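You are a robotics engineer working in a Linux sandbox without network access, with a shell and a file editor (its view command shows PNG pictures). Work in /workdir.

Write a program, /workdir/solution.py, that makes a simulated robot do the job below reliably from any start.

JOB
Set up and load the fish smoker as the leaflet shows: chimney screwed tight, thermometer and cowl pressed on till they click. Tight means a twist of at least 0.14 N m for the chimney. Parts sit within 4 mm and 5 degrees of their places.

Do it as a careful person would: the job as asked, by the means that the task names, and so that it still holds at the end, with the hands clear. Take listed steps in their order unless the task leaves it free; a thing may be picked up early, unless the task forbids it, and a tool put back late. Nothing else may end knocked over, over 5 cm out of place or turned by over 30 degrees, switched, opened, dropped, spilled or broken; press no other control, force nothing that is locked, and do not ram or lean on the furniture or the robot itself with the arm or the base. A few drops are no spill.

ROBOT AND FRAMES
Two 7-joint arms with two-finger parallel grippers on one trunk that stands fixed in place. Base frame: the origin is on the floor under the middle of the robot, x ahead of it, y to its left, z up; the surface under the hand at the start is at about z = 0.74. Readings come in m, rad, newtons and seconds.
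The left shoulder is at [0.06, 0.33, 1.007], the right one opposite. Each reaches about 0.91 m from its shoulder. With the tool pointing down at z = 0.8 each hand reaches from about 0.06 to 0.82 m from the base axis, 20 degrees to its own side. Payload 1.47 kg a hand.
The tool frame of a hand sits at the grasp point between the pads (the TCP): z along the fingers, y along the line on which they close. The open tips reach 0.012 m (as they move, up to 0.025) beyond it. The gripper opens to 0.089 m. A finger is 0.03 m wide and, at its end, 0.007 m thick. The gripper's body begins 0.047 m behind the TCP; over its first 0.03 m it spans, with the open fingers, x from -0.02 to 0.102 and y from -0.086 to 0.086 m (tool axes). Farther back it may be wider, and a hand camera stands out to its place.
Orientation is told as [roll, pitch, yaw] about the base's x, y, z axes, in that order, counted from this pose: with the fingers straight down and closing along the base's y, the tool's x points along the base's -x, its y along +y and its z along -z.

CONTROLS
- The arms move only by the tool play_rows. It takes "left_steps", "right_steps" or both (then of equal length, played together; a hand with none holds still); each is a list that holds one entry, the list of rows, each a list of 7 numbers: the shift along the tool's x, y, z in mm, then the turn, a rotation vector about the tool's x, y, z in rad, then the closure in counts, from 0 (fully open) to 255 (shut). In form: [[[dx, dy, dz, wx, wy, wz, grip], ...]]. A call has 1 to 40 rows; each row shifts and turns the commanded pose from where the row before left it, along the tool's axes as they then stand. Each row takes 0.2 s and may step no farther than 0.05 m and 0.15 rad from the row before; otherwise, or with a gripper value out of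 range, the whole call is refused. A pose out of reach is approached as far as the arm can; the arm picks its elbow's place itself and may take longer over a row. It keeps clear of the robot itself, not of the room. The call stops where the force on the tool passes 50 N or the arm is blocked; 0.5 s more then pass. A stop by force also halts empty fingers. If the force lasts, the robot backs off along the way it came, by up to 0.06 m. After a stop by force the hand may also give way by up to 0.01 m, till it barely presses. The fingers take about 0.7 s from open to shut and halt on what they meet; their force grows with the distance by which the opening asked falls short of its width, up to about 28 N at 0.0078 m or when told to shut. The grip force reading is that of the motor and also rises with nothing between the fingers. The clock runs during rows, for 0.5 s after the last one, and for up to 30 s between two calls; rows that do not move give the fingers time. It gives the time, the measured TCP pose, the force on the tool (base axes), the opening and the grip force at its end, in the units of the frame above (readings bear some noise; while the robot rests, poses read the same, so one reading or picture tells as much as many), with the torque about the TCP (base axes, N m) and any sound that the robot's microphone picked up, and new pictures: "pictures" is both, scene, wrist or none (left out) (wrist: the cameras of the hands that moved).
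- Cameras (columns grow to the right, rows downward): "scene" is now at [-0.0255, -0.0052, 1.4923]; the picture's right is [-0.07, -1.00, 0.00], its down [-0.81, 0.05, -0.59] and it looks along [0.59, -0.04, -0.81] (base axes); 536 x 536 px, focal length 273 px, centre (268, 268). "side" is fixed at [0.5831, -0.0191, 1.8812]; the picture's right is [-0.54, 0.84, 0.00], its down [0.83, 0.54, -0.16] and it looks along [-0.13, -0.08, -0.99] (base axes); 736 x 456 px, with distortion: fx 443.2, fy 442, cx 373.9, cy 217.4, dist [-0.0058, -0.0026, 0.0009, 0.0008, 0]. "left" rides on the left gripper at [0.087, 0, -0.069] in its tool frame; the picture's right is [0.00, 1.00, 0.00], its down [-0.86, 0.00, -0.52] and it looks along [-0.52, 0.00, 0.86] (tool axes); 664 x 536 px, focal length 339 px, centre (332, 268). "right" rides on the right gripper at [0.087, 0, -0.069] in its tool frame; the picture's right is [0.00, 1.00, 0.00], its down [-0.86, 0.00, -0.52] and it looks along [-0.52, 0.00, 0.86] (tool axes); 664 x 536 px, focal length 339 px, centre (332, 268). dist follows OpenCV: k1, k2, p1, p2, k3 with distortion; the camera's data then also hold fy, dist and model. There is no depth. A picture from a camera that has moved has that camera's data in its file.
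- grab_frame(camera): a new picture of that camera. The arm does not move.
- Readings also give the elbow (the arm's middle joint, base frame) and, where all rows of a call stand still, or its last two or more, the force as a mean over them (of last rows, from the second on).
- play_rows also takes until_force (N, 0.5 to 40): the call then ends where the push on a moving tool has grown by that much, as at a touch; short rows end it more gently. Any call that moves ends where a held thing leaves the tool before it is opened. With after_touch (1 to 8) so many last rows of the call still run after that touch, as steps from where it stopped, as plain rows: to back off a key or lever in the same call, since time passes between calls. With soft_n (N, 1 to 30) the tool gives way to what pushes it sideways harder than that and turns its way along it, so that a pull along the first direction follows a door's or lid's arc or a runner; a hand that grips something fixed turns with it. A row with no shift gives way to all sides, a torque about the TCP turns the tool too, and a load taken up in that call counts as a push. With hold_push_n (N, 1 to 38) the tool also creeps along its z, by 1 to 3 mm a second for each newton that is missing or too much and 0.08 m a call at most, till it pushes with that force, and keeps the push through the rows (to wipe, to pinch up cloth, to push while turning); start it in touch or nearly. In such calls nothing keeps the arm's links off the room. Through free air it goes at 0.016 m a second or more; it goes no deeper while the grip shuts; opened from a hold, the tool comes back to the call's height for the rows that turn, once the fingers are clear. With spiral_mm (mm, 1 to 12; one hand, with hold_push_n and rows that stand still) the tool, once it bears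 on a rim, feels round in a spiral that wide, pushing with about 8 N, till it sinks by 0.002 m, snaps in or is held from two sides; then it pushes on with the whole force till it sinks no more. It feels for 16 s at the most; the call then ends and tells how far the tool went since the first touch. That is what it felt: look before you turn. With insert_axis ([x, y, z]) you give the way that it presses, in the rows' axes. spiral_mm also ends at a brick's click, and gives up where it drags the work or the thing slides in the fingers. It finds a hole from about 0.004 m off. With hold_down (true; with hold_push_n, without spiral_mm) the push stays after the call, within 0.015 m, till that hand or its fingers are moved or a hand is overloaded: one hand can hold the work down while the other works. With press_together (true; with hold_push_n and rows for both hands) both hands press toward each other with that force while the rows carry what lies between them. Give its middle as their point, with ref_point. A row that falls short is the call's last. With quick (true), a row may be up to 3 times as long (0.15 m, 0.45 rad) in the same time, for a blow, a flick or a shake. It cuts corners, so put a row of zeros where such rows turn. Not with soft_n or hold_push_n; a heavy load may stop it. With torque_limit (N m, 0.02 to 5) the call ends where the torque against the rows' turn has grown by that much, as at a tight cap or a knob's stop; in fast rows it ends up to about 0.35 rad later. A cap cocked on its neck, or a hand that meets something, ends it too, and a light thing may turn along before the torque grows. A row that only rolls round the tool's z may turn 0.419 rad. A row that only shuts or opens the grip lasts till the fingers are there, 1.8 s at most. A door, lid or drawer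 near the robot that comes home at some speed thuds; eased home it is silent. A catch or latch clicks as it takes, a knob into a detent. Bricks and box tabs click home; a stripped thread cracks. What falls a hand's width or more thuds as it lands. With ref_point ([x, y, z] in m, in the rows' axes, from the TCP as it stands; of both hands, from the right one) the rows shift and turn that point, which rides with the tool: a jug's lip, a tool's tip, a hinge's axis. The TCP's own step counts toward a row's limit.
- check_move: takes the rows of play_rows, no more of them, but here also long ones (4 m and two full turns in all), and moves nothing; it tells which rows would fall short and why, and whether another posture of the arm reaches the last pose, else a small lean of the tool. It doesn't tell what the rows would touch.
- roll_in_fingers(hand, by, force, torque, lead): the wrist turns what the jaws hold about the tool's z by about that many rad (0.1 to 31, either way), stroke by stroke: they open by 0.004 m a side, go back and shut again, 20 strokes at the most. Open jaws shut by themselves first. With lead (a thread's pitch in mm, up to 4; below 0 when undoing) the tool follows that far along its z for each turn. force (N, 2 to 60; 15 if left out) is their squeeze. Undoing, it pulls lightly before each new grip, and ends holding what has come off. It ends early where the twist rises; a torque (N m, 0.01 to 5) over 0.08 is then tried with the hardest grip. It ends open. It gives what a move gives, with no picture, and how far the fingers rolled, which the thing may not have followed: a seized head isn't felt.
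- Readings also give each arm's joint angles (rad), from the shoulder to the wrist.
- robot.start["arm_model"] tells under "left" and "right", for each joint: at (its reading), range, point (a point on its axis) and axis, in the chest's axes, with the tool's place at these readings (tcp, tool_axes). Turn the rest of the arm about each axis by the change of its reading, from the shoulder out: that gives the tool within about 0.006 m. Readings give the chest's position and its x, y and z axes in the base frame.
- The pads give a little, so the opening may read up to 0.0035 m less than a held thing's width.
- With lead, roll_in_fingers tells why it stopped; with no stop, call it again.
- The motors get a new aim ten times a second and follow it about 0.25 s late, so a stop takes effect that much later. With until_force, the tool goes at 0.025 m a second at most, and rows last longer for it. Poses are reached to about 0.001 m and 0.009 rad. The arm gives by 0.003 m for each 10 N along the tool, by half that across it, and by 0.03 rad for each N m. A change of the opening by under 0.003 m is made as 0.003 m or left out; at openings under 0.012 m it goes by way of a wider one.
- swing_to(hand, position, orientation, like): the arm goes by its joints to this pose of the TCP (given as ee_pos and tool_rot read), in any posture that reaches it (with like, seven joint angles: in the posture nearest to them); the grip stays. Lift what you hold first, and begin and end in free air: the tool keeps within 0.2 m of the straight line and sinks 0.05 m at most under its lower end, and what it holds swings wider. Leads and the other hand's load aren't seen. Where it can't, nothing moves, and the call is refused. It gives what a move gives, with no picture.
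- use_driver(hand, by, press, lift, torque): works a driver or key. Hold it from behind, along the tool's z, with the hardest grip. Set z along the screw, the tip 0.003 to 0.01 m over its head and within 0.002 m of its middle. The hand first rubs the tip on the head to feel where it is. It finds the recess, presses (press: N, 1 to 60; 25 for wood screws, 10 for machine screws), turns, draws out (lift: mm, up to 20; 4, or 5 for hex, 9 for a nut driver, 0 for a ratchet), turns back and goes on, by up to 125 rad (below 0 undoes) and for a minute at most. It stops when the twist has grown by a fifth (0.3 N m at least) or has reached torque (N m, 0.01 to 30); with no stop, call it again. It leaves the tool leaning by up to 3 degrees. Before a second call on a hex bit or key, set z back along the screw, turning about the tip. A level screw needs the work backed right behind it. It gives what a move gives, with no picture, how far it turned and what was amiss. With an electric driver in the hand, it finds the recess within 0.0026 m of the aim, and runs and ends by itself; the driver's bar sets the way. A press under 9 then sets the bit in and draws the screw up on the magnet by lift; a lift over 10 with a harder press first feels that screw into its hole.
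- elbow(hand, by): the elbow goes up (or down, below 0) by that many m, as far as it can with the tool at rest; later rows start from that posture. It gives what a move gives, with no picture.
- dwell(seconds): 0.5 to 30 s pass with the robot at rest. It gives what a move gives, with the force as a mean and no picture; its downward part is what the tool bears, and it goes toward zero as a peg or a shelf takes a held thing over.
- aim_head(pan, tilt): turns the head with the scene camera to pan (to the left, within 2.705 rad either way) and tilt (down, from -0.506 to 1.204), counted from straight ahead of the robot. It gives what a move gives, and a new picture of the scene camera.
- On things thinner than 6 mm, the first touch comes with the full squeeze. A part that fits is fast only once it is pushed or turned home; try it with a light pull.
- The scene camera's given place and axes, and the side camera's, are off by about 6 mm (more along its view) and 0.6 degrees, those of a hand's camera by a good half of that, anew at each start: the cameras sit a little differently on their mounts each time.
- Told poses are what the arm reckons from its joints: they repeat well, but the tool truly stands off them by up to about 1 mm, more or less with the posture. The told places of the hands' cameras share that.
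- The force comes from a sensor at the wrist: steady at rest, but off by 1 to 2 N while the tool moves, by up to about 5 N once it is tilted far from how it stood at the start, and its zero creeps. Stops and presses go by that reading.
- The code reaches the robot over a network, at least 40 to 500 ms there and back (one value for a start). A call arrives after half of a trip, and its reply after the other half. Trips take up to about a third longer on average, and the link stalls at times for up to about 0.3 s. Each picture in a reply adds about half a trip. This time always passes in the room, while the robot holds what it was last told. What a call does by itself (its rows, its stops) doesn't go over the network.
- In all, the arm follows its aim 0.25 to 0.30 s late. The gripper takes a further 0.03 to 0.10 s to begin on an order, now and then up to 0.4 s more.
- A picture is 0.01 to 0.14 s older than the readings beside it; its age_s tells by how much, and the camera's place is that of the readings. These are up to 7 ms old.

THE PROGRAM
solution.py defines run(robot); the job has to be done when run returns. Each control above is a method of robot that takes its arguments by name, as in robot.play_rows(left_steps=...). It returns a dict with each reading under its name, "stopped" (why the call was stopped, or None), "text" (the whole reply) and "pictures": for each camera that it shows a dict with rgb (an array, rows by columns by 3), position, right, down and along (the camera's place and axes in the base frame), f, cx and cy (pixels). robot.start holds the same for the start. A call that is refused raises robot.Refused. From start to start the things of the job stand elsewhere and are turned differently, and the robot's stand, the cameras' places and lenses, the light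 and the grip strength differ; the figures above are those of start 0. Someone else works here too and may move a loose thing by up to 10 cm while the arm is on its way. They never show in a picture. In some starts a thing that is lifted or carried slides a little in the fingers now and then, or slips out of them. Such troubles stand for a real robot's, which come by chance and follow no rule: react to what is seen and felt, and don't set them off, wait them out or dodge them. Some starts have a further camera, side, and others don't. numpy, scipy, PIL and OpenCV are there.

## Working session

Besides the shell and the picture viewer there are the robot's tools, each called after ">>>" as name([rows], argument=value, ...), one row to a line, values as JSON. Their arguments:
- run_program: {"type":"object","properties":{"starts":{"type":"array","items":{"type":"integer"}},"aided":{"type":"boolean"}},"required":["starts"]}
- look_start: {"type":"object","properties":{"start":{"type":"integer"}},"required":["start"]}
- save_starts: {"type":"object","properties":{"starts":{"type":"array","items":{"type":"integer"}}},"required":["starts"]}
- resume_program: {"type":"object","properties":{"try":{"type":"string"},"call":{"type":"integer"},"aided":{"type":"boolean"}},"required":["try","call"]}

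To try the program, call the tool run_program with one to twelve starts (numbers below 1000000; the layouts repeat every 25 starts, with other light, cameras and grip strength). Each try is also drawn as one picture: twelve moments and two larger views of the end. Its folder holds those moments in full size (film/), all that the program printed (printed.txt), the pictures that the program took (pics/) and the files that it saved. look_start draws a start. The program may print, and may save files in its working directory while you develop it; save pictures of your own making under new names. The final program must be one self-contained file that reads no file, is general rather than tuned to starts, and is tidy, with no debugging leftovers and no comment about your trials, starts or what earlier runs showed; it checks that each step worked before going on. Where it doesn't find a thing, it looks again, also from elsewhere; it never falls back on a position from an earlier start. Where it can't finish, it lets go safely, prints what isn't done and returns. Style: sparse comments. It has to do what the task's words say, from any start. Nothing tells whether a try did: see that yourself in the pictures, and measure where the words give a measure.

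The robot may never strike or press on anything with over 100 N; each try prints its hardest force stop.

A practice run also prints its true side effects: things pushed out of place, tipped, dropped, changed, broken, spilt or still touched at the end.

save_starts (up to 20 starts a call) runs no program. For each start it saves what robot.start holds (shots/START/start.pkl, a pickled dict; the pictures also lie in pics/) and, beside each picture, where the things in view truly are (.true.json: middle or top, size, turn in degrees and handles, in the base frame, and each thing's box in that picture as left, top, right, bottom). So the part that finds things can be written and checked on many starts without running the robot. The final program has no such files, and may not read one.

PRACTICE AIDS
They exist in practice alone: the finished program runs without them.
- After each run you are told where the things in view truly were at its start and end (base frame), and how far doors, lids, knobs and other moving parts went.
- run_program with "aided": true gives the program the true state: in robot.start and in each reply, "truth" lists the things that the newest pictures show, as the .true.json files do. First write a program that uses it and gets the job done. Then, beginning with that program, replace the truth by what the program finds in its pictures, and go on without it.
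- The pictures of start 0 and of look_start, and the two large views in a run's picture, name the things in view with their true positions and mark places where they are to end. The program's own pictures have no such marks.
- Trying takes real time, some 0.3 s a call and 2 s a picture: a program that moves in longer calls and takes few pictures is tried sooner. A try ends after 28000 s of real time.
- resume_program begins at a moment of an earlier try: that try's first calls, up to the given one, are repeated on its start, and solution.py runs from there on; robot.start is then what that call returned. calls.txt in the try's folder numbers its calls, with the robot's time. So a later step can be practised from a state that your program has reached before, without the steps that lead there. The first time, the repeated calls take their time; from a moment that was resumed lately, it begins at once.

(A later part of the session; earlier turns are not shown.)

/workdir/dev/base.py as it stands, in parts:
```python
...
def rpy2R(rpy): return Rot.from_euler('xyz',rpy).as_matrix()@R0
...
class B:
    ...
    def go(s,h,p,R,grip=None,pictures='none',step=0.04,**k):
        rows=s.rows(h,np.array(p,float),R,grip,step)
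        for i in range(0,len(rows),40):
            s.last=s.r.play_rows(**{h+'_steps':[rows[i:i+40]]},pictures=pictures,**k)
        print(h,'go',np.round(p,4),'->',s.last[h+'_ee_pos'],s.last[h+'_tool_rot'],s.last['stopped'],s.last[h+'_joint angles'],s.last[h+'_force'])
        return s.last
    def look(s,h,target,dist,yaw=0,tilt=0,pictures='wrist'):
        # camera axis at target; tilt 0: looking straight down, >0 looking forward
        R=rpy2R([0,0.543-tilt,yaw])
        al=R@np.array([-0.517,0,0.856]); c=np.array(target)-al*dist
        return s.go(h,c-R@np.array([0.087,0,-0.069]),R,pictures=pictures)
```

>>> run_program(starts=[23])

```text
start 23: the program ran to its end; ended at 21 s after 10 calls; force stops 0; side effects: none; picture: runs/006_start23/film.png
truly, at the start (base frame, m): fire box middle [0.5, -0.091, 0.767], turned -95.0 degrees; drip plate middle [0.349, 0.225, 0.765], turned 21.0 degrees; smoke chamber middle [0.536, -0.416, 0.811], turned -95.0 degrees; wood chip pan middle [0.336, 0.116, 0.755], turned -86.0 degrees; wood chip pan middle [0.418, 0.121, 0.755], turned -86.0 degrees; sprat rod middle [0.53, 0.312, 0.81], turned -86.0 degrees; salmon rod middle [0.541, 0.148, 0.814], turned -86.0 degrees; sprat rod middle [0.533, 0.271, 0.81], turned -86.0 degrees; sprat rod middle [0.536, 0.23, 0.81], turned -86.0 degrees; salmon rod middle [0.544, 0.107, 0.814], turned -86.0 degrees; sprat rod middle [0.538, 0.189, 0.81], turned -86.0 degrees; smoker lid middle [0.365, -0.401, 0.764], turned -95.0 degrees; thermometer middle [0.395, 0.04, 0.762], turned -45.0 degrees; chimney middle [0.286, 0.006, 0.764], turned 78.0 degrees; chimney cowl middle [0.303, -0.162, 0.766], turned -100.0 degrees; rod stand middle [0.452,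 0.204, 0.792], turned -86.0 degrees
truly, at the end (base frame, m): fire box middle [0.5, -0.091, 0.767], turned -95.0 degrees; drip plate middle [0.349, 0.225, 0.765], turned 21.0 degrees; smoke chamber middle [0.536, -0.416, 0.811], turned -95.0 degrees; wood chip pan middle [0.336, 0.116, 0.755], turned -86.0 degrees; wood chip pan middle [0.418, 0.121, 0.755], turned -86.0 degrees; sprat rod middle [0.53, 0.312, 0.81], turned -86.0 degrees; salmon rod middle [0.541, 0.148, 0.814], turned -86.0 degrees; sprat rod middle [0.533, 0.271, 0.81], turned -86.0 degrees; sprat rod middle [0.536, 0.23, 0.81], turned -86.0 degrees; salmon rod middle [0.544, 0.107, 0.814], turned -86.0 degrees; sprat rod middle [0.538, 0.189, 0.81], turned -86.0 degrees; smoker lid middle [0.365, -0.401, 0.764], turned -95.0 degrees; thermometer middle [0.395, 0.04, 0.762], turned -45.0 degrees; chimney middle [0.286, 0.006, 0.764], turned 78.0 degrees; chimney cowl middle [0.303, -0.162, 0.766], turned -100.0 degrees; fish smoker leaflet middle [0.803, -0.033, 0.873], turned -82.0 degrees
left go [0.4  0.4  1.06] -> [0.4002, 0.3996, 1.0598] [-0.002, -0.002, 0.0] None [0.579, -0.571, -0.593, 2.194, -0.307, 1.44, -3.039] [-0.2, 0.1, 0.1]
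right go [ 0.6748 -0.051   1.0252] -> [0.6756, -0.0507, 1.0243] [0.0, -0.353, 0.138] None [1.065, 0.579, -0.848, 1.395, 0.407, 1.009, -3.06] [0.9, -1.2, -0.5]
right go [ 0.798  -0.1852  0.9148] -> [0.798, -0.1836, 0.9165] [0.0, -0.414, 0.139] None [0.197, 0.759, 0.007, 1.237, -0.042, 0.731, -3.056] [0.6, -0.9, -0.4]
right go [ 0.7841 -0.0861  0.9148] -> [0.7841, -0.0877, 0.9143] [-0.002, -0.401, 0.143] None [0.311, 0.831, 0.049, 1.115, -0.157, 0.806, -2.861] [0.2, -1.1, -0.7]
right go [0.7702 0.0129 0.9148] -> [0.7696, 0.0126, 0.9139] [0.004, -0.41, 0.139] None [0.464, 0.988, 0.038, 0.84, -0.202, 0.932, -2.714] [0.3, -1.4, -0.9]
right go [0.7562 0.1119 0.9148] -> [0.7628, 0.0565, 0.9147] [0.004, -0.408, 0.138] None [0.546, 1.234, -0.012, 0.389, -0.155, 1.143, -2.7] [-0.1, -0.9, -0.8]
right go [0.8066 0.119  0.9891] -> [0.7623, 0.0568, 0.9162] [0.005, -0.408, 0.138] None [0.546, 1.236, -0.009, 0.384, -0.159, 1.148, -2.698] [0.3, -0.9, -0.5]
right go [0.8205 0.0199 0.9891] -> [0.7622, 0.0566, 0.9159] [0.004, -0.408, 0.138] None [0.546, 1.236, -0.01, 0.384, -0.159, 1.148, -2.698] [0.2, -1.0, -0.3]
right go [ 0.8344 -0.0791  0.9891] -> [0.7799, 0.0195, 0.9356] [0.005, -0.41, 0.138] None [0.487, 1.227, -0.002, 0.342, -0.14, 1.185, -2.766] [0.3, -1.0, -0.6]
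right go [ 0.8483 -0.1781  0.9891] -> [0.8279, -0.1243, 0.9746] [0.002, -0.41, 0.138] None [0.265, 1.148, 0.059, 0.382, -0.115, 1.208, -2.983] [0.7, -0.8, -0.6]
```

```bash
cd /workdir; ls runs/006_start23/pics; cat > dev/mont.py <<'E'
import sys,glob
from PIL import Image, ImageDraw
# usage: mont.py out cols scale rot files...
out,cols,sc,rot=sys.argv[1],int(sys.argv[2]),float(sys.argv[3]),int(sys.argv[4])
fs=sys.argv[5:]
ims=[Image.open(f).convert('RGB').rotate(rot) for f in fs]
w=int(max(i.width for i in ims)*sc);h=int(max(i.height for i in ims)*sc)
W=Image.new('RGB',(w*cols,h*((len(ims)+cols-1)//cols)))
for i,im in enumerate(ims):
    im=im.resize((int(im.width*sc),int(im.height*sc)),Image.LANCZOS)
    ImageDraw.Draw(im).text((3,3),fs[i].split('/')[-1],fill=(255,255,0))
    W.paste(im,((i%cols)*w,(i//cols)*h))
W.save(out)
E
python3 dev/mont.py pics/a.png 2 1.1 180 $(ls runs/006_start23/pics/*right.png | sed -n 3,6p)
```

```text
000_left.json
000_left.png
000_right.json
000_right.png
000_scene.json
000_scene.png
000_side.json
000_side.png
002_right.json
002_right.png
003_right.json
003_right.png
005_right.json
005_right.png
006_right.json
006_right.png
007_right.json
007_right.png
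009_right.json
009_right.png
010_right.json
010_right.png
011_right.json
011_right.png
013_right.json
013_right.png
```

View /workdir/pics/a.png

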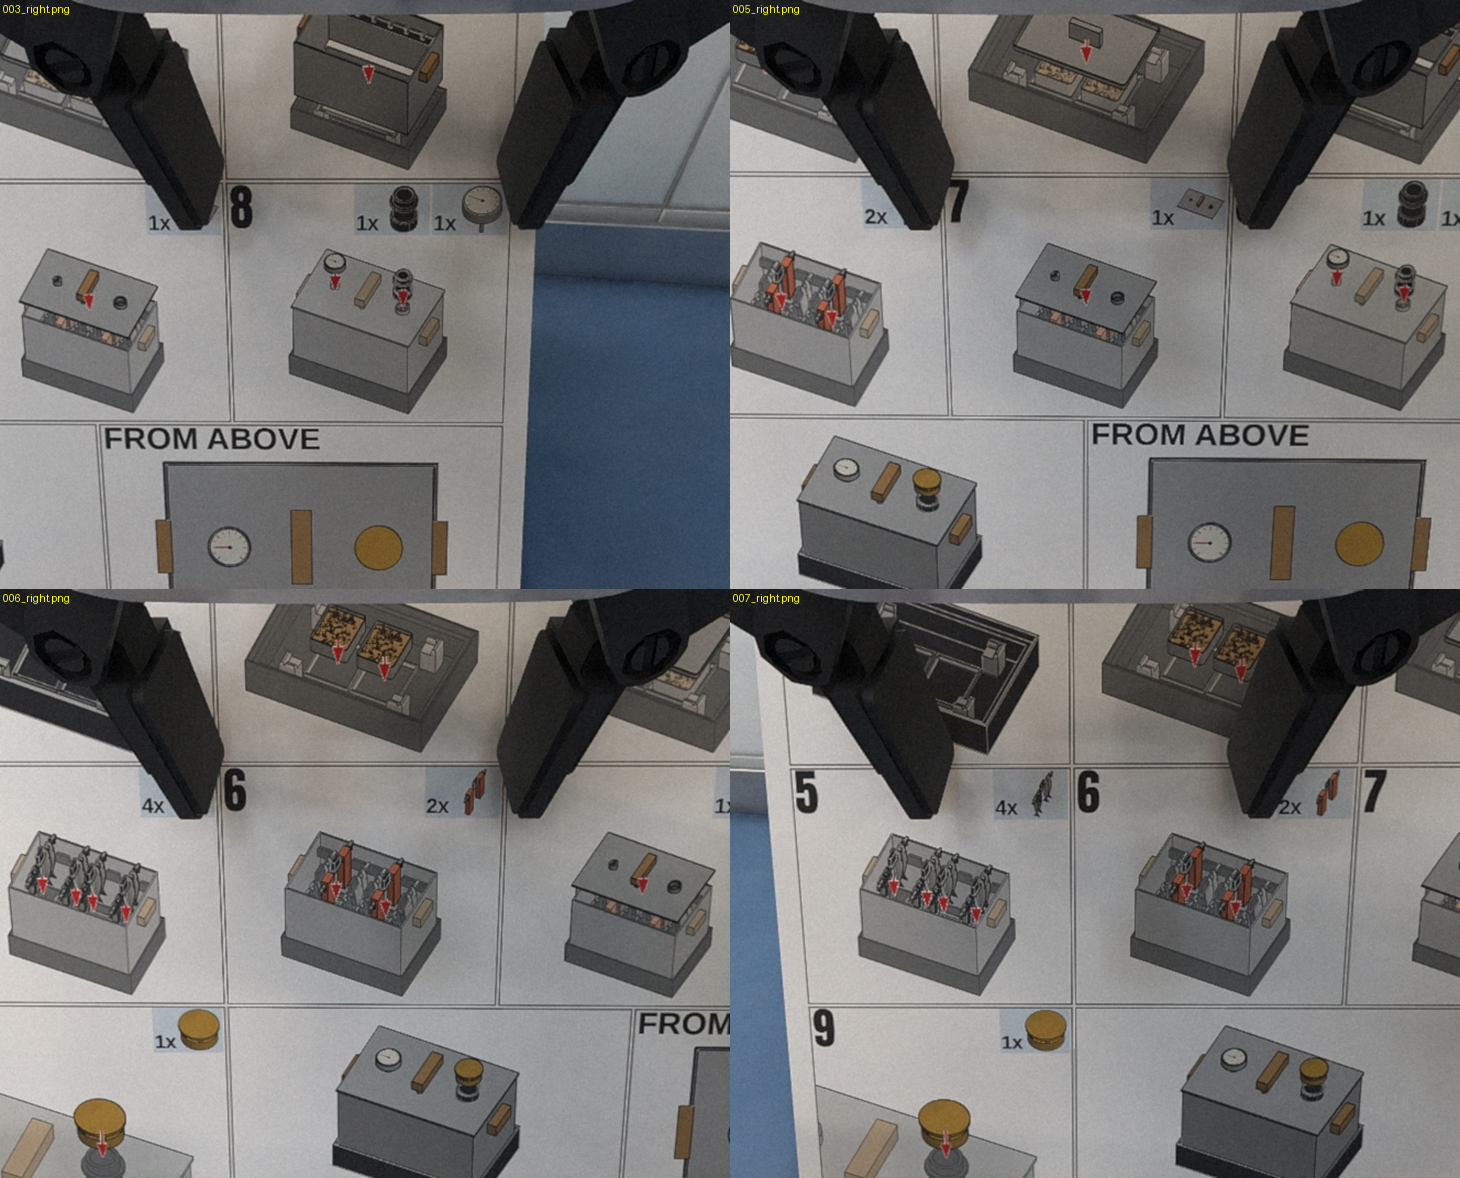

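```bash
cd /workdir; cat dev/base.py > solution.py; cat >> solution.py <<'E'
def run(robot):
    b=B(robot)
    D=np.radians
    b.go('left',[0.40,0.45,1.1],rpy2R([0,0,0]))
    fb=[0.527,-0.091,0.76]
    def seq(h,c,d,L):
        for y,t in L:
            b.look(h,c,d,D(y),D(t))
    b.go('right',[0.45,-0.12,1.05],rpy2R([0,0,0]))
    seq('right',fb,0.25,[(0,0),(0,35),(-45,35),(-90,35),(-135,35),(-180,25),(-180,0)])
    b.go('right',[0.45,-0.12,1.0],rpy2R([0,0,D(-180)]))
    seq('right',[0.376,-0.09,0.77],0.2,[(-180,0),(-180,45),(-135,45),(-90,45),(-45,45),(0,45),(0,0)])
    b.go('right',[0.45,-0.2,1.08],rpy2R([0,0,0]))
    seq('right',[0.449,-0.406,0.76],0.3,[(0,0),(0,35),(-90,35),(-180,15)])
    b.go('right',[0.45,-0.4,1.08],rpy2R([0,0,D(-180)]))
    seq('right',[0.621,-0.407,0.87],0.26,[(-180,20),(-90,30),(-45,35),(0,35),(0,0)])
    b.go('right',[0.4,-0.4,1.1],rpy2R([0,0,0]))
    b.go('left',[0.45,0.25,1.1],rpy2R([0,0,0]))
    seq('left',[0.604,0.2,0.84],0.24,[(0,0),(0,40),(45,40),(90,40),(135,30),(180,20)])
    seq('left',[0.44,0.2,0.76],0.26,[(180,0),(180,25),(90,35),(0,35),(0,0)])
E
```

```text
(no output)
```

>>> run_program(starts=[10])

```text
start 10: the program ran to its end; ended at 75 s after 41 calls; force stops 0; side effects: none; picture: runs/007_start10/film.png
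truly, at the start (base frame, m): fire box middle [0.527, -0.091, 0.767], turned -101.0 degrees; drip plate middle [0.433, 0.294, 0.765], turned -105.0 degrees; smoke chamber middle [0.621, -0.407, 0.811], turned -90.0 degrees; wood chip pan middle [0.397, 0.123, 0.755], turned -90.0 degrees; wood chip pan middle [0.489, 0.142, 0.755], turned 90.0 degrees; sprat rod middle [0.604, 0.306, 0.81], turned -90.0 degrees; salmon rod middle [0.604, 0.142, 0.814], turned -90.0 degrees; sprat rod middle [0.604, 0.265, 0.81], turned -90.0 degrees; sprat rod middle [0.604, 0.224, 0.81], turned -90.0 degrees; salmon rod middle [0.604, 0.101, 0.814], turned -90.0 degrees; sprat rod middle [0.604, 0.183, 0.81], turned -90.0 degrees; smoker lid middle [0.449, -0.406, 0.764], turned -90.0 degrees; thermometer middle [0.376, -0.022, 0.778], turned -90.0 degrees; chimney middle [0.376, -0.09, 0.778], turned -90.0 degrees; chimney cowl middle [0.337, -0.193, 0.761], turned -143.0 degrees; fittings holder middle [0.376, -0.09, 0.763], turned -90.0 degrees
truly, at the end (base frame, m): fire box middle [0.527, -0.091, 0.767], turned -101.0 degrees; drip plate middle [0.433, 0.294, 0.765], turned -105.0 degrees; smoke chamber middle [0.621, -0.407, 0.811], turned -90.0 degrees; wood chip pan middle [0.397, 0.123, 0.755], turned -90.0 degrees; wood chip pan middle [0.489, 0.142, 0.755], turned 90.0 degrees; sprat rod middle [0.604, 0.306, 0.81], turned -90.0 degrees; salmon rod middle [0.604, 0.142, 0.814], turned -90.0 degrees; sprat rod middle [0.604, 0.265, 0.81], turned -90.0 degrees; sprat rod middle [0.604, 0.224, 0.81], turned -90.0 degrees; salmon rod middle [0.604, 0.101, 0.814], turned -90.0 degrees; sprat rod middle [0.604, 0.183, 0.81], turned -90.0 degrees; smoker lid middle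 [0.449, -0.406, 0.764], turned -90.0 degrees; thermometer middle [0.376, -0.022, 0.778], turned -90.0 degrees; chimney middle [0.376, -0.09, 0.778], turned -90.0 degrees; chimney cowl middle [0.337, -0.193, 0.761], turned -143.0 degrees; rod stand middle [0.519, 0.204, 0.792], turned -90.0 degrees
, -1.733] [0.1, 0.4, -0.1]
right go [ 0.5802 -0.3662  1.02  ] -> [0.5805, -0.3657, 1.0202] [-0.005, -0.066, -0.781] None [0.3, 0.119, -0.37, 1.766, -0.003, 1.218, -2.426] [0.5, 0.0, 0.0]
right go [ 0.5633 -0.407   1.02  ] -> [0.5628, -0.4071, 1.0197] [0.005, -0.077, -0.004] None [-1.443, 0.803, 1.745, 1.798, -0.813, 1.464, -2.726] [0.0, 0.4, 0.2]
right go [ 0.6597 -0.407   1.026 ] -> [0.6269, -0.4076, 1.0234] [0.0, 0.335, -0.007] None [-0.449, 0.991, 1.147, 0.613, -0.853, 2.155, -2.988] [0.3, -0.6, 0.5]
right go [ 0.4 -0.4  1.1] -> [0.4001, -0.3995, 1.1004] [-0.004, 0.002, 0.0] None [-1.925, 0.899, 2.309, 2.023, -0.635, 1.778, -2.674] [0.2, 0.5, 0.3]
left go [0.45 0.25 1.1 ] -> [0.4503, 0.2503, 1.0997] [0.0, 0.002, 0.0] None [-0.829, -0.428, 0.81, 1.923, 0.304, 1.525, 3.06] [-0.1, 0.0, 0.1]
left go [0.6428 0.2    0.976 ] -> [0.6071, 0.2098, 1.0] [0.003, 0.436, 0.004] None [-2.649, -1.063, 1.929, 0.578, 0.965, 2.248, 3.063] [-0.2, 0.2, 0.4]
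left go [0.5463 0.2    0.9691] -> [0.5453, 0.2006, 0.9682] [0.0, -0.152, -0.005] None [-1.545, -1.08, 1.316, 1.983, 1.091, 1.45, 2.677] [-0.2, -0.3, 0.3]
left go [0.5632 0.1592 0.9691] -> [0.5555, 0.1778, 0.9692] [0.0, -0.156, 0.429] None [-1.792, -1.646, 1.007, 1.857, 1.492, 1.977, 3.065] [0.3, 0.3, 0.2]
left go [0.604  0.1423 0.9691] -> [0.5552, 0.1779, 0.9693] [-0.002, -0.154, 0.427] None [-1.792, -1.644, 1.009, 1.857, 1.492, 1.977, 3.063] [0.3, 0.4, 0.2]
left go [0.6283 0.1757 0.9771] -> [0.5553, 0.1779, 0.9693] [-0.002, -0.154, 0.427] None [-1.792, -1.644, 1.009, 1.857, 1.492, 1.977, 3.063] [0.4, 0.4, 0.2]
left go [0.6141 0.2    0.981 ] -> [0.5553, 0.1779, 0.9693] [-0.002, -0.154, 0.427] None [-1.792, -1.644, 1.009, 1.857, 1.492, 1.977, 3.063] [0.3, 0.5, 0.3]
left go [0.4013 0.2    0.916 ] -> [0.5552, 0.1779, 0.9693] [-0.002, -0.154, 0.427] None [-1.792, -1.644, 1.009, 1.857, 1.492, 1.977, 3.063] [0.4, 0.5, 0.2]
left go [0.4708 0.2    0.9177] -> [0.5553, 0.1779, 0.9693] [-0.002, -0.154, 0.427] None [-1.792, -1.644, 1.009, 1.857, 1.492, 1.977, 3.063] [0.4, 0.4, 0.3]
left go [0.44   0.1423 0.91  ] -> [0.5553, 0.1779, 0.9693] [-0.002, -0.154, 0.427] None [-1.792, -1.644, 1.009, 1.857, 1.492, 1.977, 3.063] [0.4, 0.4, 0.4]
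left go [0.3823 0.2    0.91  ] -> [0.3816, 0.2009, 0.9104] [0.002, -0.065, 0.0] None [-1.276, -1.726, 1.063, 2.475, 1.295, 1.95, 2.519] [0.1, 0.3, 0.2]
left go [0.4787 0.2    0.916 ] -> [0.4796, 0.1987, 0.9163] [0.0, 0.544, -0.002] None [-1.97, -1.36, 1.375, 1.56, 1.073, 2.248, 2.587] [0.5, -0.4, 0.0]
```

```bash
cd /workdir; cat runs/007_start10/printed.txt | cut -c1-170; ls runs/007_start10/pics/*.png | xargs -n1 basename | tr '\n' ' '
```

```text
left go [0.4  0.45 1.1 ] -> [0.4, 0.4494, 1.1] [0.002, 0.002, 0.0] None [-0.431, -0.393, 0.073, 2.044, 0.026, 1.489, 2.777] [0.3, 0.1, 0.0]
right go [ 0.45 -0.12  1.05] -> [0.4494, -0.1206, 1.0498] [0.0, 0.002, 0.0] None [0.721, -0.129, -0.213, 1.941, -0.028, 1.328, -2.625] [0.0, 0.5, 0.0]
right go [ 0.5657 -0.091   0.906 ] -> [0.5668, -0.0902, 0.9058] [-0.002, 0.541, 0.004] None [0.449, 0.897, -0.19, 0.89, 0.307, 1.885, -2.84] [0.9, 0.2, -0.3]
right go [ 0.475  -0.091   0.9018] -> [0.4748, -0.0914, 0.9026] [-0.002, -0.07, -0.002] None [0.773, 0.068, -0.239, 2.173, -0.028, 0.845, -2.587] [-0.3, 0.0, 0.2]
right go [ 0.4902 -0.0542  0.9018] -> [0.4902, -0.0542, 0.9022] [0.004, -0.066, -0.789] None [0.897, 0.202, -0.319, 2.002, -0.002, 0.93, -1.766] [0.6, 0.5, 0.2]
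right go [ 0.527  -0.039   0.9018] -> [0.5275, -0.0385, 0.901] [-0.005, -0.069, -1.572] None [0.906, 0.384, -0.377, 1.758, 0.093, 1.068, -1.065] [-0.5, 0.6, 0.0]
right go [ 0.5638 -0.0542  0.9018] -> [0.5633, -0.0545, 0.9024] [-0.002, -0.07, -2.353] None [0.913, 0.506, -0.504, 1.602, 0.234, 1.168, -0.435] [-0.1, 0.0, 0.3]
right go [ 0.5536 -0.091   0.9087] -> [0.5531, -0.0911, 0.9082] [0.002, 0.112, 3.136] None [1.122, 0.318, -0.712, 1.929, 0.204, 0.876, 0.328] [0.1, 0.2, 0.0]
right go [ 0.4883 -0.091   0.906 ] -> [0.4879, -0.091, 0.9063] [-0.007, 0.544, -3.136] None [1.365, -0.084, -0.826, 2.443, -0.901, 0.41, 1.299] [-0.3, 0.3, 0.1]
right go [ 0.45 -0.12  1.  ] -> [0.4505, -0.1194, 0.9999] [0.005, 0.0, -3.142] None [1.564, -0.201, -0.995, 2.058, -0.185, 1.203, 0.646] [0.0, 0.3, 0.6]
right go [ 0.3372 -0.09    0.866 ] -> [0.3374, -0.0895, 0.8664] [-0.003, 0.541, 3.135] None [1.269, -0.365, -0.447, 2.782, -1.136, 0.602, 1.768] [0.1, 0.4, 0.2]
right go [ 0.4165 -0.09    0.8653] -> [0.4171, -0.0894, 0.8657] [0.002, -0.244, -3.137] None [1.445, 0.271, -0.958, 2.115, 0.368, 1.124, 0.272] [0.1, 0.2, 0.1]
right go [ 0.4046 -0.0614  0.8653] -> [0.4047, -0.0619, 0.8649] [0.0, -0.243, -2.363] None [1.464, 0.291, -0.841, 2.066, 0.197, 1.129, -0.265] [0.3, 0.0, 0.2]
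right go [ 0.376  -0.0495  0.8653] -> [0.3753, -0.0494, 0.8655] [0.0, -0.241, -1.566] None [1.513, 0.14, -0.723, 2.206, -0.093, 1.002, -0.733] [-0.4, 0.2, 0.5]
right go [ 0.3474 -0.0614  0.8653] -> [0.3478, -0.0611, 0.8649] [0.003, -0.243, -0.79] None [1.513, -0.101, -0.651, 2.452, -0.415, 0.831, -1.194] [0.4, 0.1, 0.2]
right go [ 0.3355 -0.09    0.8653] -> [0.3357, -0.0901, 0.8655] [0.004, -0.243, 0.002] None [1.538, -0.393, -0.782, 2.681, -0.726, 0.695, -1.815] [0.0, 0.5, -0.1]
right go [ 0.4148 -0.09    0.866 ] -> [0.4141, -0.0892, 0.8657] [-0.002, 0.541, -0.004] None [1.292, 0.583, -0.981, 1.834, 0.604, 1.573, -3.067] [0.3, 0.4, 0.1]
right go [ 0.45 -0.2   1.08] -> [0.4512, -0.2008, 1.0807] [-0.004, 0.003, 0.002] None [1.433, -0.407, -0.904, 1.936, -0.318, 1.477, -2.541] [-0.1, 0.3, -0.4]
right go [ 0.4877 -0.406   0.956 ] -> [0.4877, -0.405, 0.955] [0.003, 0.544, -0.002] None [2.122, -0.674, -1.941, 1.583, -0.496, 1.859, -2.869] [0.1, 0.3, -0.4]
right go [ 0.3683 -0.406   0.9427] -> [0.368, -0.4061, 0.9426] [0.002, -0.075, 0.003] None [0.85, -0.99, -0.913, 2.587, -0.77, 1.304, -2.728] [0.5, -0.2, 0.2]
right go [ 0.449  -0.3253  0.9427] -> [0.4491, -0.3263, 0.9422] [-0.01, -0.071, -1.571] None [0.873, -0.325, -0.771, 2.346, -0.335, 1.077, -1.274] [-0.1, 0.2, 0.7]
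right go [ 0.4623 -0.406   0.9593] -> [0.4622, -0.4064, 0.9589] [0.002, 0.288, 3.138] None [0.408, -0.461, -0.592, 2.529, -0.309, 0.737, 0.035] [-0.2, 0.5, 0.4]
right go [ 0.45 -0.4   1.08] -> [0.4506, -0.3995, 1.0804] [0.0, 0.002, -3.138] None [0.49, -0.339, -0.553, 2.002, -0.178, 1.431, -0.016] [0.4, 0.2, -0.4]
right go [ 0.6379 -0.407   1.0298] -> [0.638, -0.4076, 1.0291] [-0.003, 0.187, -3.14] None [0.414, 0.257, -0.637, 1.648, 0.213, 1.11, -0.274] [0.0, 0.2, 0.5]
right go [ 0.621  -0.3626  1.0245] -> [0.6203, -0.362, 1.0242] [0.004, 0.019, -1.569] None [0.309, 0.314, -0.452, 1.51, 0.159, 1.349, -1.733] [0.1, 0.4, -0.1]
right go [ 0.5802 -0.3662  1.02  ] -> [0.5805, -0.3657, 1.0202] [-0.005, -0.066, -0.781] None [0.3, 0.119, -0.37, 1.766, -0.003, 1.218, -2.426] [0.5, 0.0, 0.0]
right go [ 0.5633 -0.407   1.02  ] -> [0.5628, -0.4071, 1.0197] [0.005, -0.077, -0.004] None [-1.443, 0.803, 1.745, 1.798, -0.813, 1.464, -2.726] [0.0, 0.4, 0.2]
right go [ 0.6597 -0.407   1.026 ] -> [0.6269, -0.4076, 1.0234] [0.0, 0.335, -0.007] None [-0.449, 0.991, 1.147, 0.613, -0.853, 2.155, -2.988] [0.3, -0.6, 0.5]
right go [ 0.4 -0.4  1.1] -> [0.4001, -0.3995, 1.1004] [-0.004, 0.002, 0.0] None [-1.925, 0.899, 2.309, 2.023, -0.635, 1.778, -2.674] [0.2, 0.5, 0.3]
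left go [0.45 0.25 1.1 ] -> [0.4503, 0.2503, 1.0997] [0.0, 0.002, 0.0] None [-0.829, -0.428, 0.81, 1.923, 0.304, 1.525, 3.06] [-0.1, 0.0, 0.1]
left go [0.6428 0.2    0.976 ] -> [0.6071, 0.2098, 1.0] [0.003, 0.436, 0.004] None [-2.649, -1.063, 1.929, 0.578, 0.965, 2.248, 3.063] [-0.2, 0.2, 0.4]
left go [0.5463 0.2    0.9691] -> [0.5453, 0.2006, 0.9682] [0.0, -0.152, -0.005] None [-1.545, -1.08, 1.316, 1.983, 1.091, 1.45, 2.677] [-0.2, -0.3, 0.3]
left go [0.5632 0.1592 0.9691] -> [0.5555, 0.1778, 0.9692] [0.0, -0.156, 0.429] None [-1.792, -1.646, 1.007, 1.857, 1.492, 1.977, 3.065] [0.3, 0.3, 0.2]
left go [0.604  0.1423 0.9691] -> [0.5552, 0.1779, 0.9693] [-0.002, -0.154, 0.427] None [-1.792, -1.644, 1.009, 1.857, 1.492, 1.977, 3.063] [0.3, 0.4, 0.2]
left go [0.6283 0.1757 0.9771] -> [0.5553, 0.1779, 0.9693] [-0.002, -0.154, 0.427] None [-1.792, -1.644, 1.009, 1.857, 1.492, 1.977, 3.063] [0.4, 0.4, 0.2]
left go [0.6141 0.2    0.981 ] -> [0.5553, 0.1779, 0.9693] [-0.002, -0.154, 0.427] None [-1.792, -1.644, 1.009, 1.857, 1.492, 1.977, 3.063] [0.3, 0.5, 0.3]
left go [0.4013 0.2    0.916 ] -> [0.5552, 0.1779, 0.9693] [-0.002, -0.154, 0.427] None [-1.792, -1.644, 1.009, 1.857, 1.492, 1.977, 3.063] [0.4, 0.5, 0.2]
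left go [0.4708 0.2    0.9177] -> [0.5553, 0.1779, 0.9693] [-0.002, -0.154, 0.427] None [-1.792, -1.644, 1.009, 1.857, 1.492, 1.977, 3.063] [0.4, 0.4, 0.3]
left go [0.44   0.1423 0.91  ] -> [0.5553, 0.1779, 0.9693] [-0.002, -0.154, 0.427] None [-1.792, -1.644, 1.009, 1.857, 1.492, 1.977, 3.063] [0.4, 0.4, 0.4]
left go [0.3823 0.2    0.91  ] -> [0.3816, 0.2009, 0.9104] [0.002, -0.065, 0.0] None [-1.276, -1.726, 1.063, 2.475, 1.295, 1.95, 2.519] [0.1, 0.3, 0.2]
left go [0.4787 0.2    0.916 ] -> [0.4796, 0.1987, 0.9163] [0.0, 0.544, -0.002] None [-1.97, -1.36, 1.375, 1.56, 1.073, 2.248, 2.587] [0.5, -0.4, 0.0]
000_left.png 000_right.png 000_scene.png 000_side.png 003_right.png 004_right.png 006_right.png 007_right.png 008_right.png 010_right.png 011_right.png 014_right.png 015_right.png 016_right.png 018_right.png 019_right.png 020_right.png 022_right.png 024_right.png 026_right.png 027_right.png 028_right.png 031_right.png 032_right.png 034_right.png 035_right.png 037_right.png 041_left.png 042_left.png 043_left.png 045_left.png 046_left.png 047_left.png 048_left.png 049_left.png 050_left.png 052_left.png 053_left.png 
```

```bash
cd /workdir; P=runs/007_start10/pics; python3 dev/mont.py pics/a.png 2 1.2 180 $P/003_right.png $P/004_right.png $P/006_right.png $P/007_right.png;  python3 dev/mont.py pics/b.png 2 1.2 180 $P/014_right.png $P/015_right.png $P/018_right.png $P/020_right.png; python3 dev/mont.py pics/c.png 2 1.2 180 $P/026_right.png $P/028_right.png $P/031_right.png $P/032_right.png; python3 dev/mont.py pics/d.png 2 1.2 180 $P/041_left.png $P/043_left.png $P/052_left.png $P/053_left.png
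```

```text
(no output)
```

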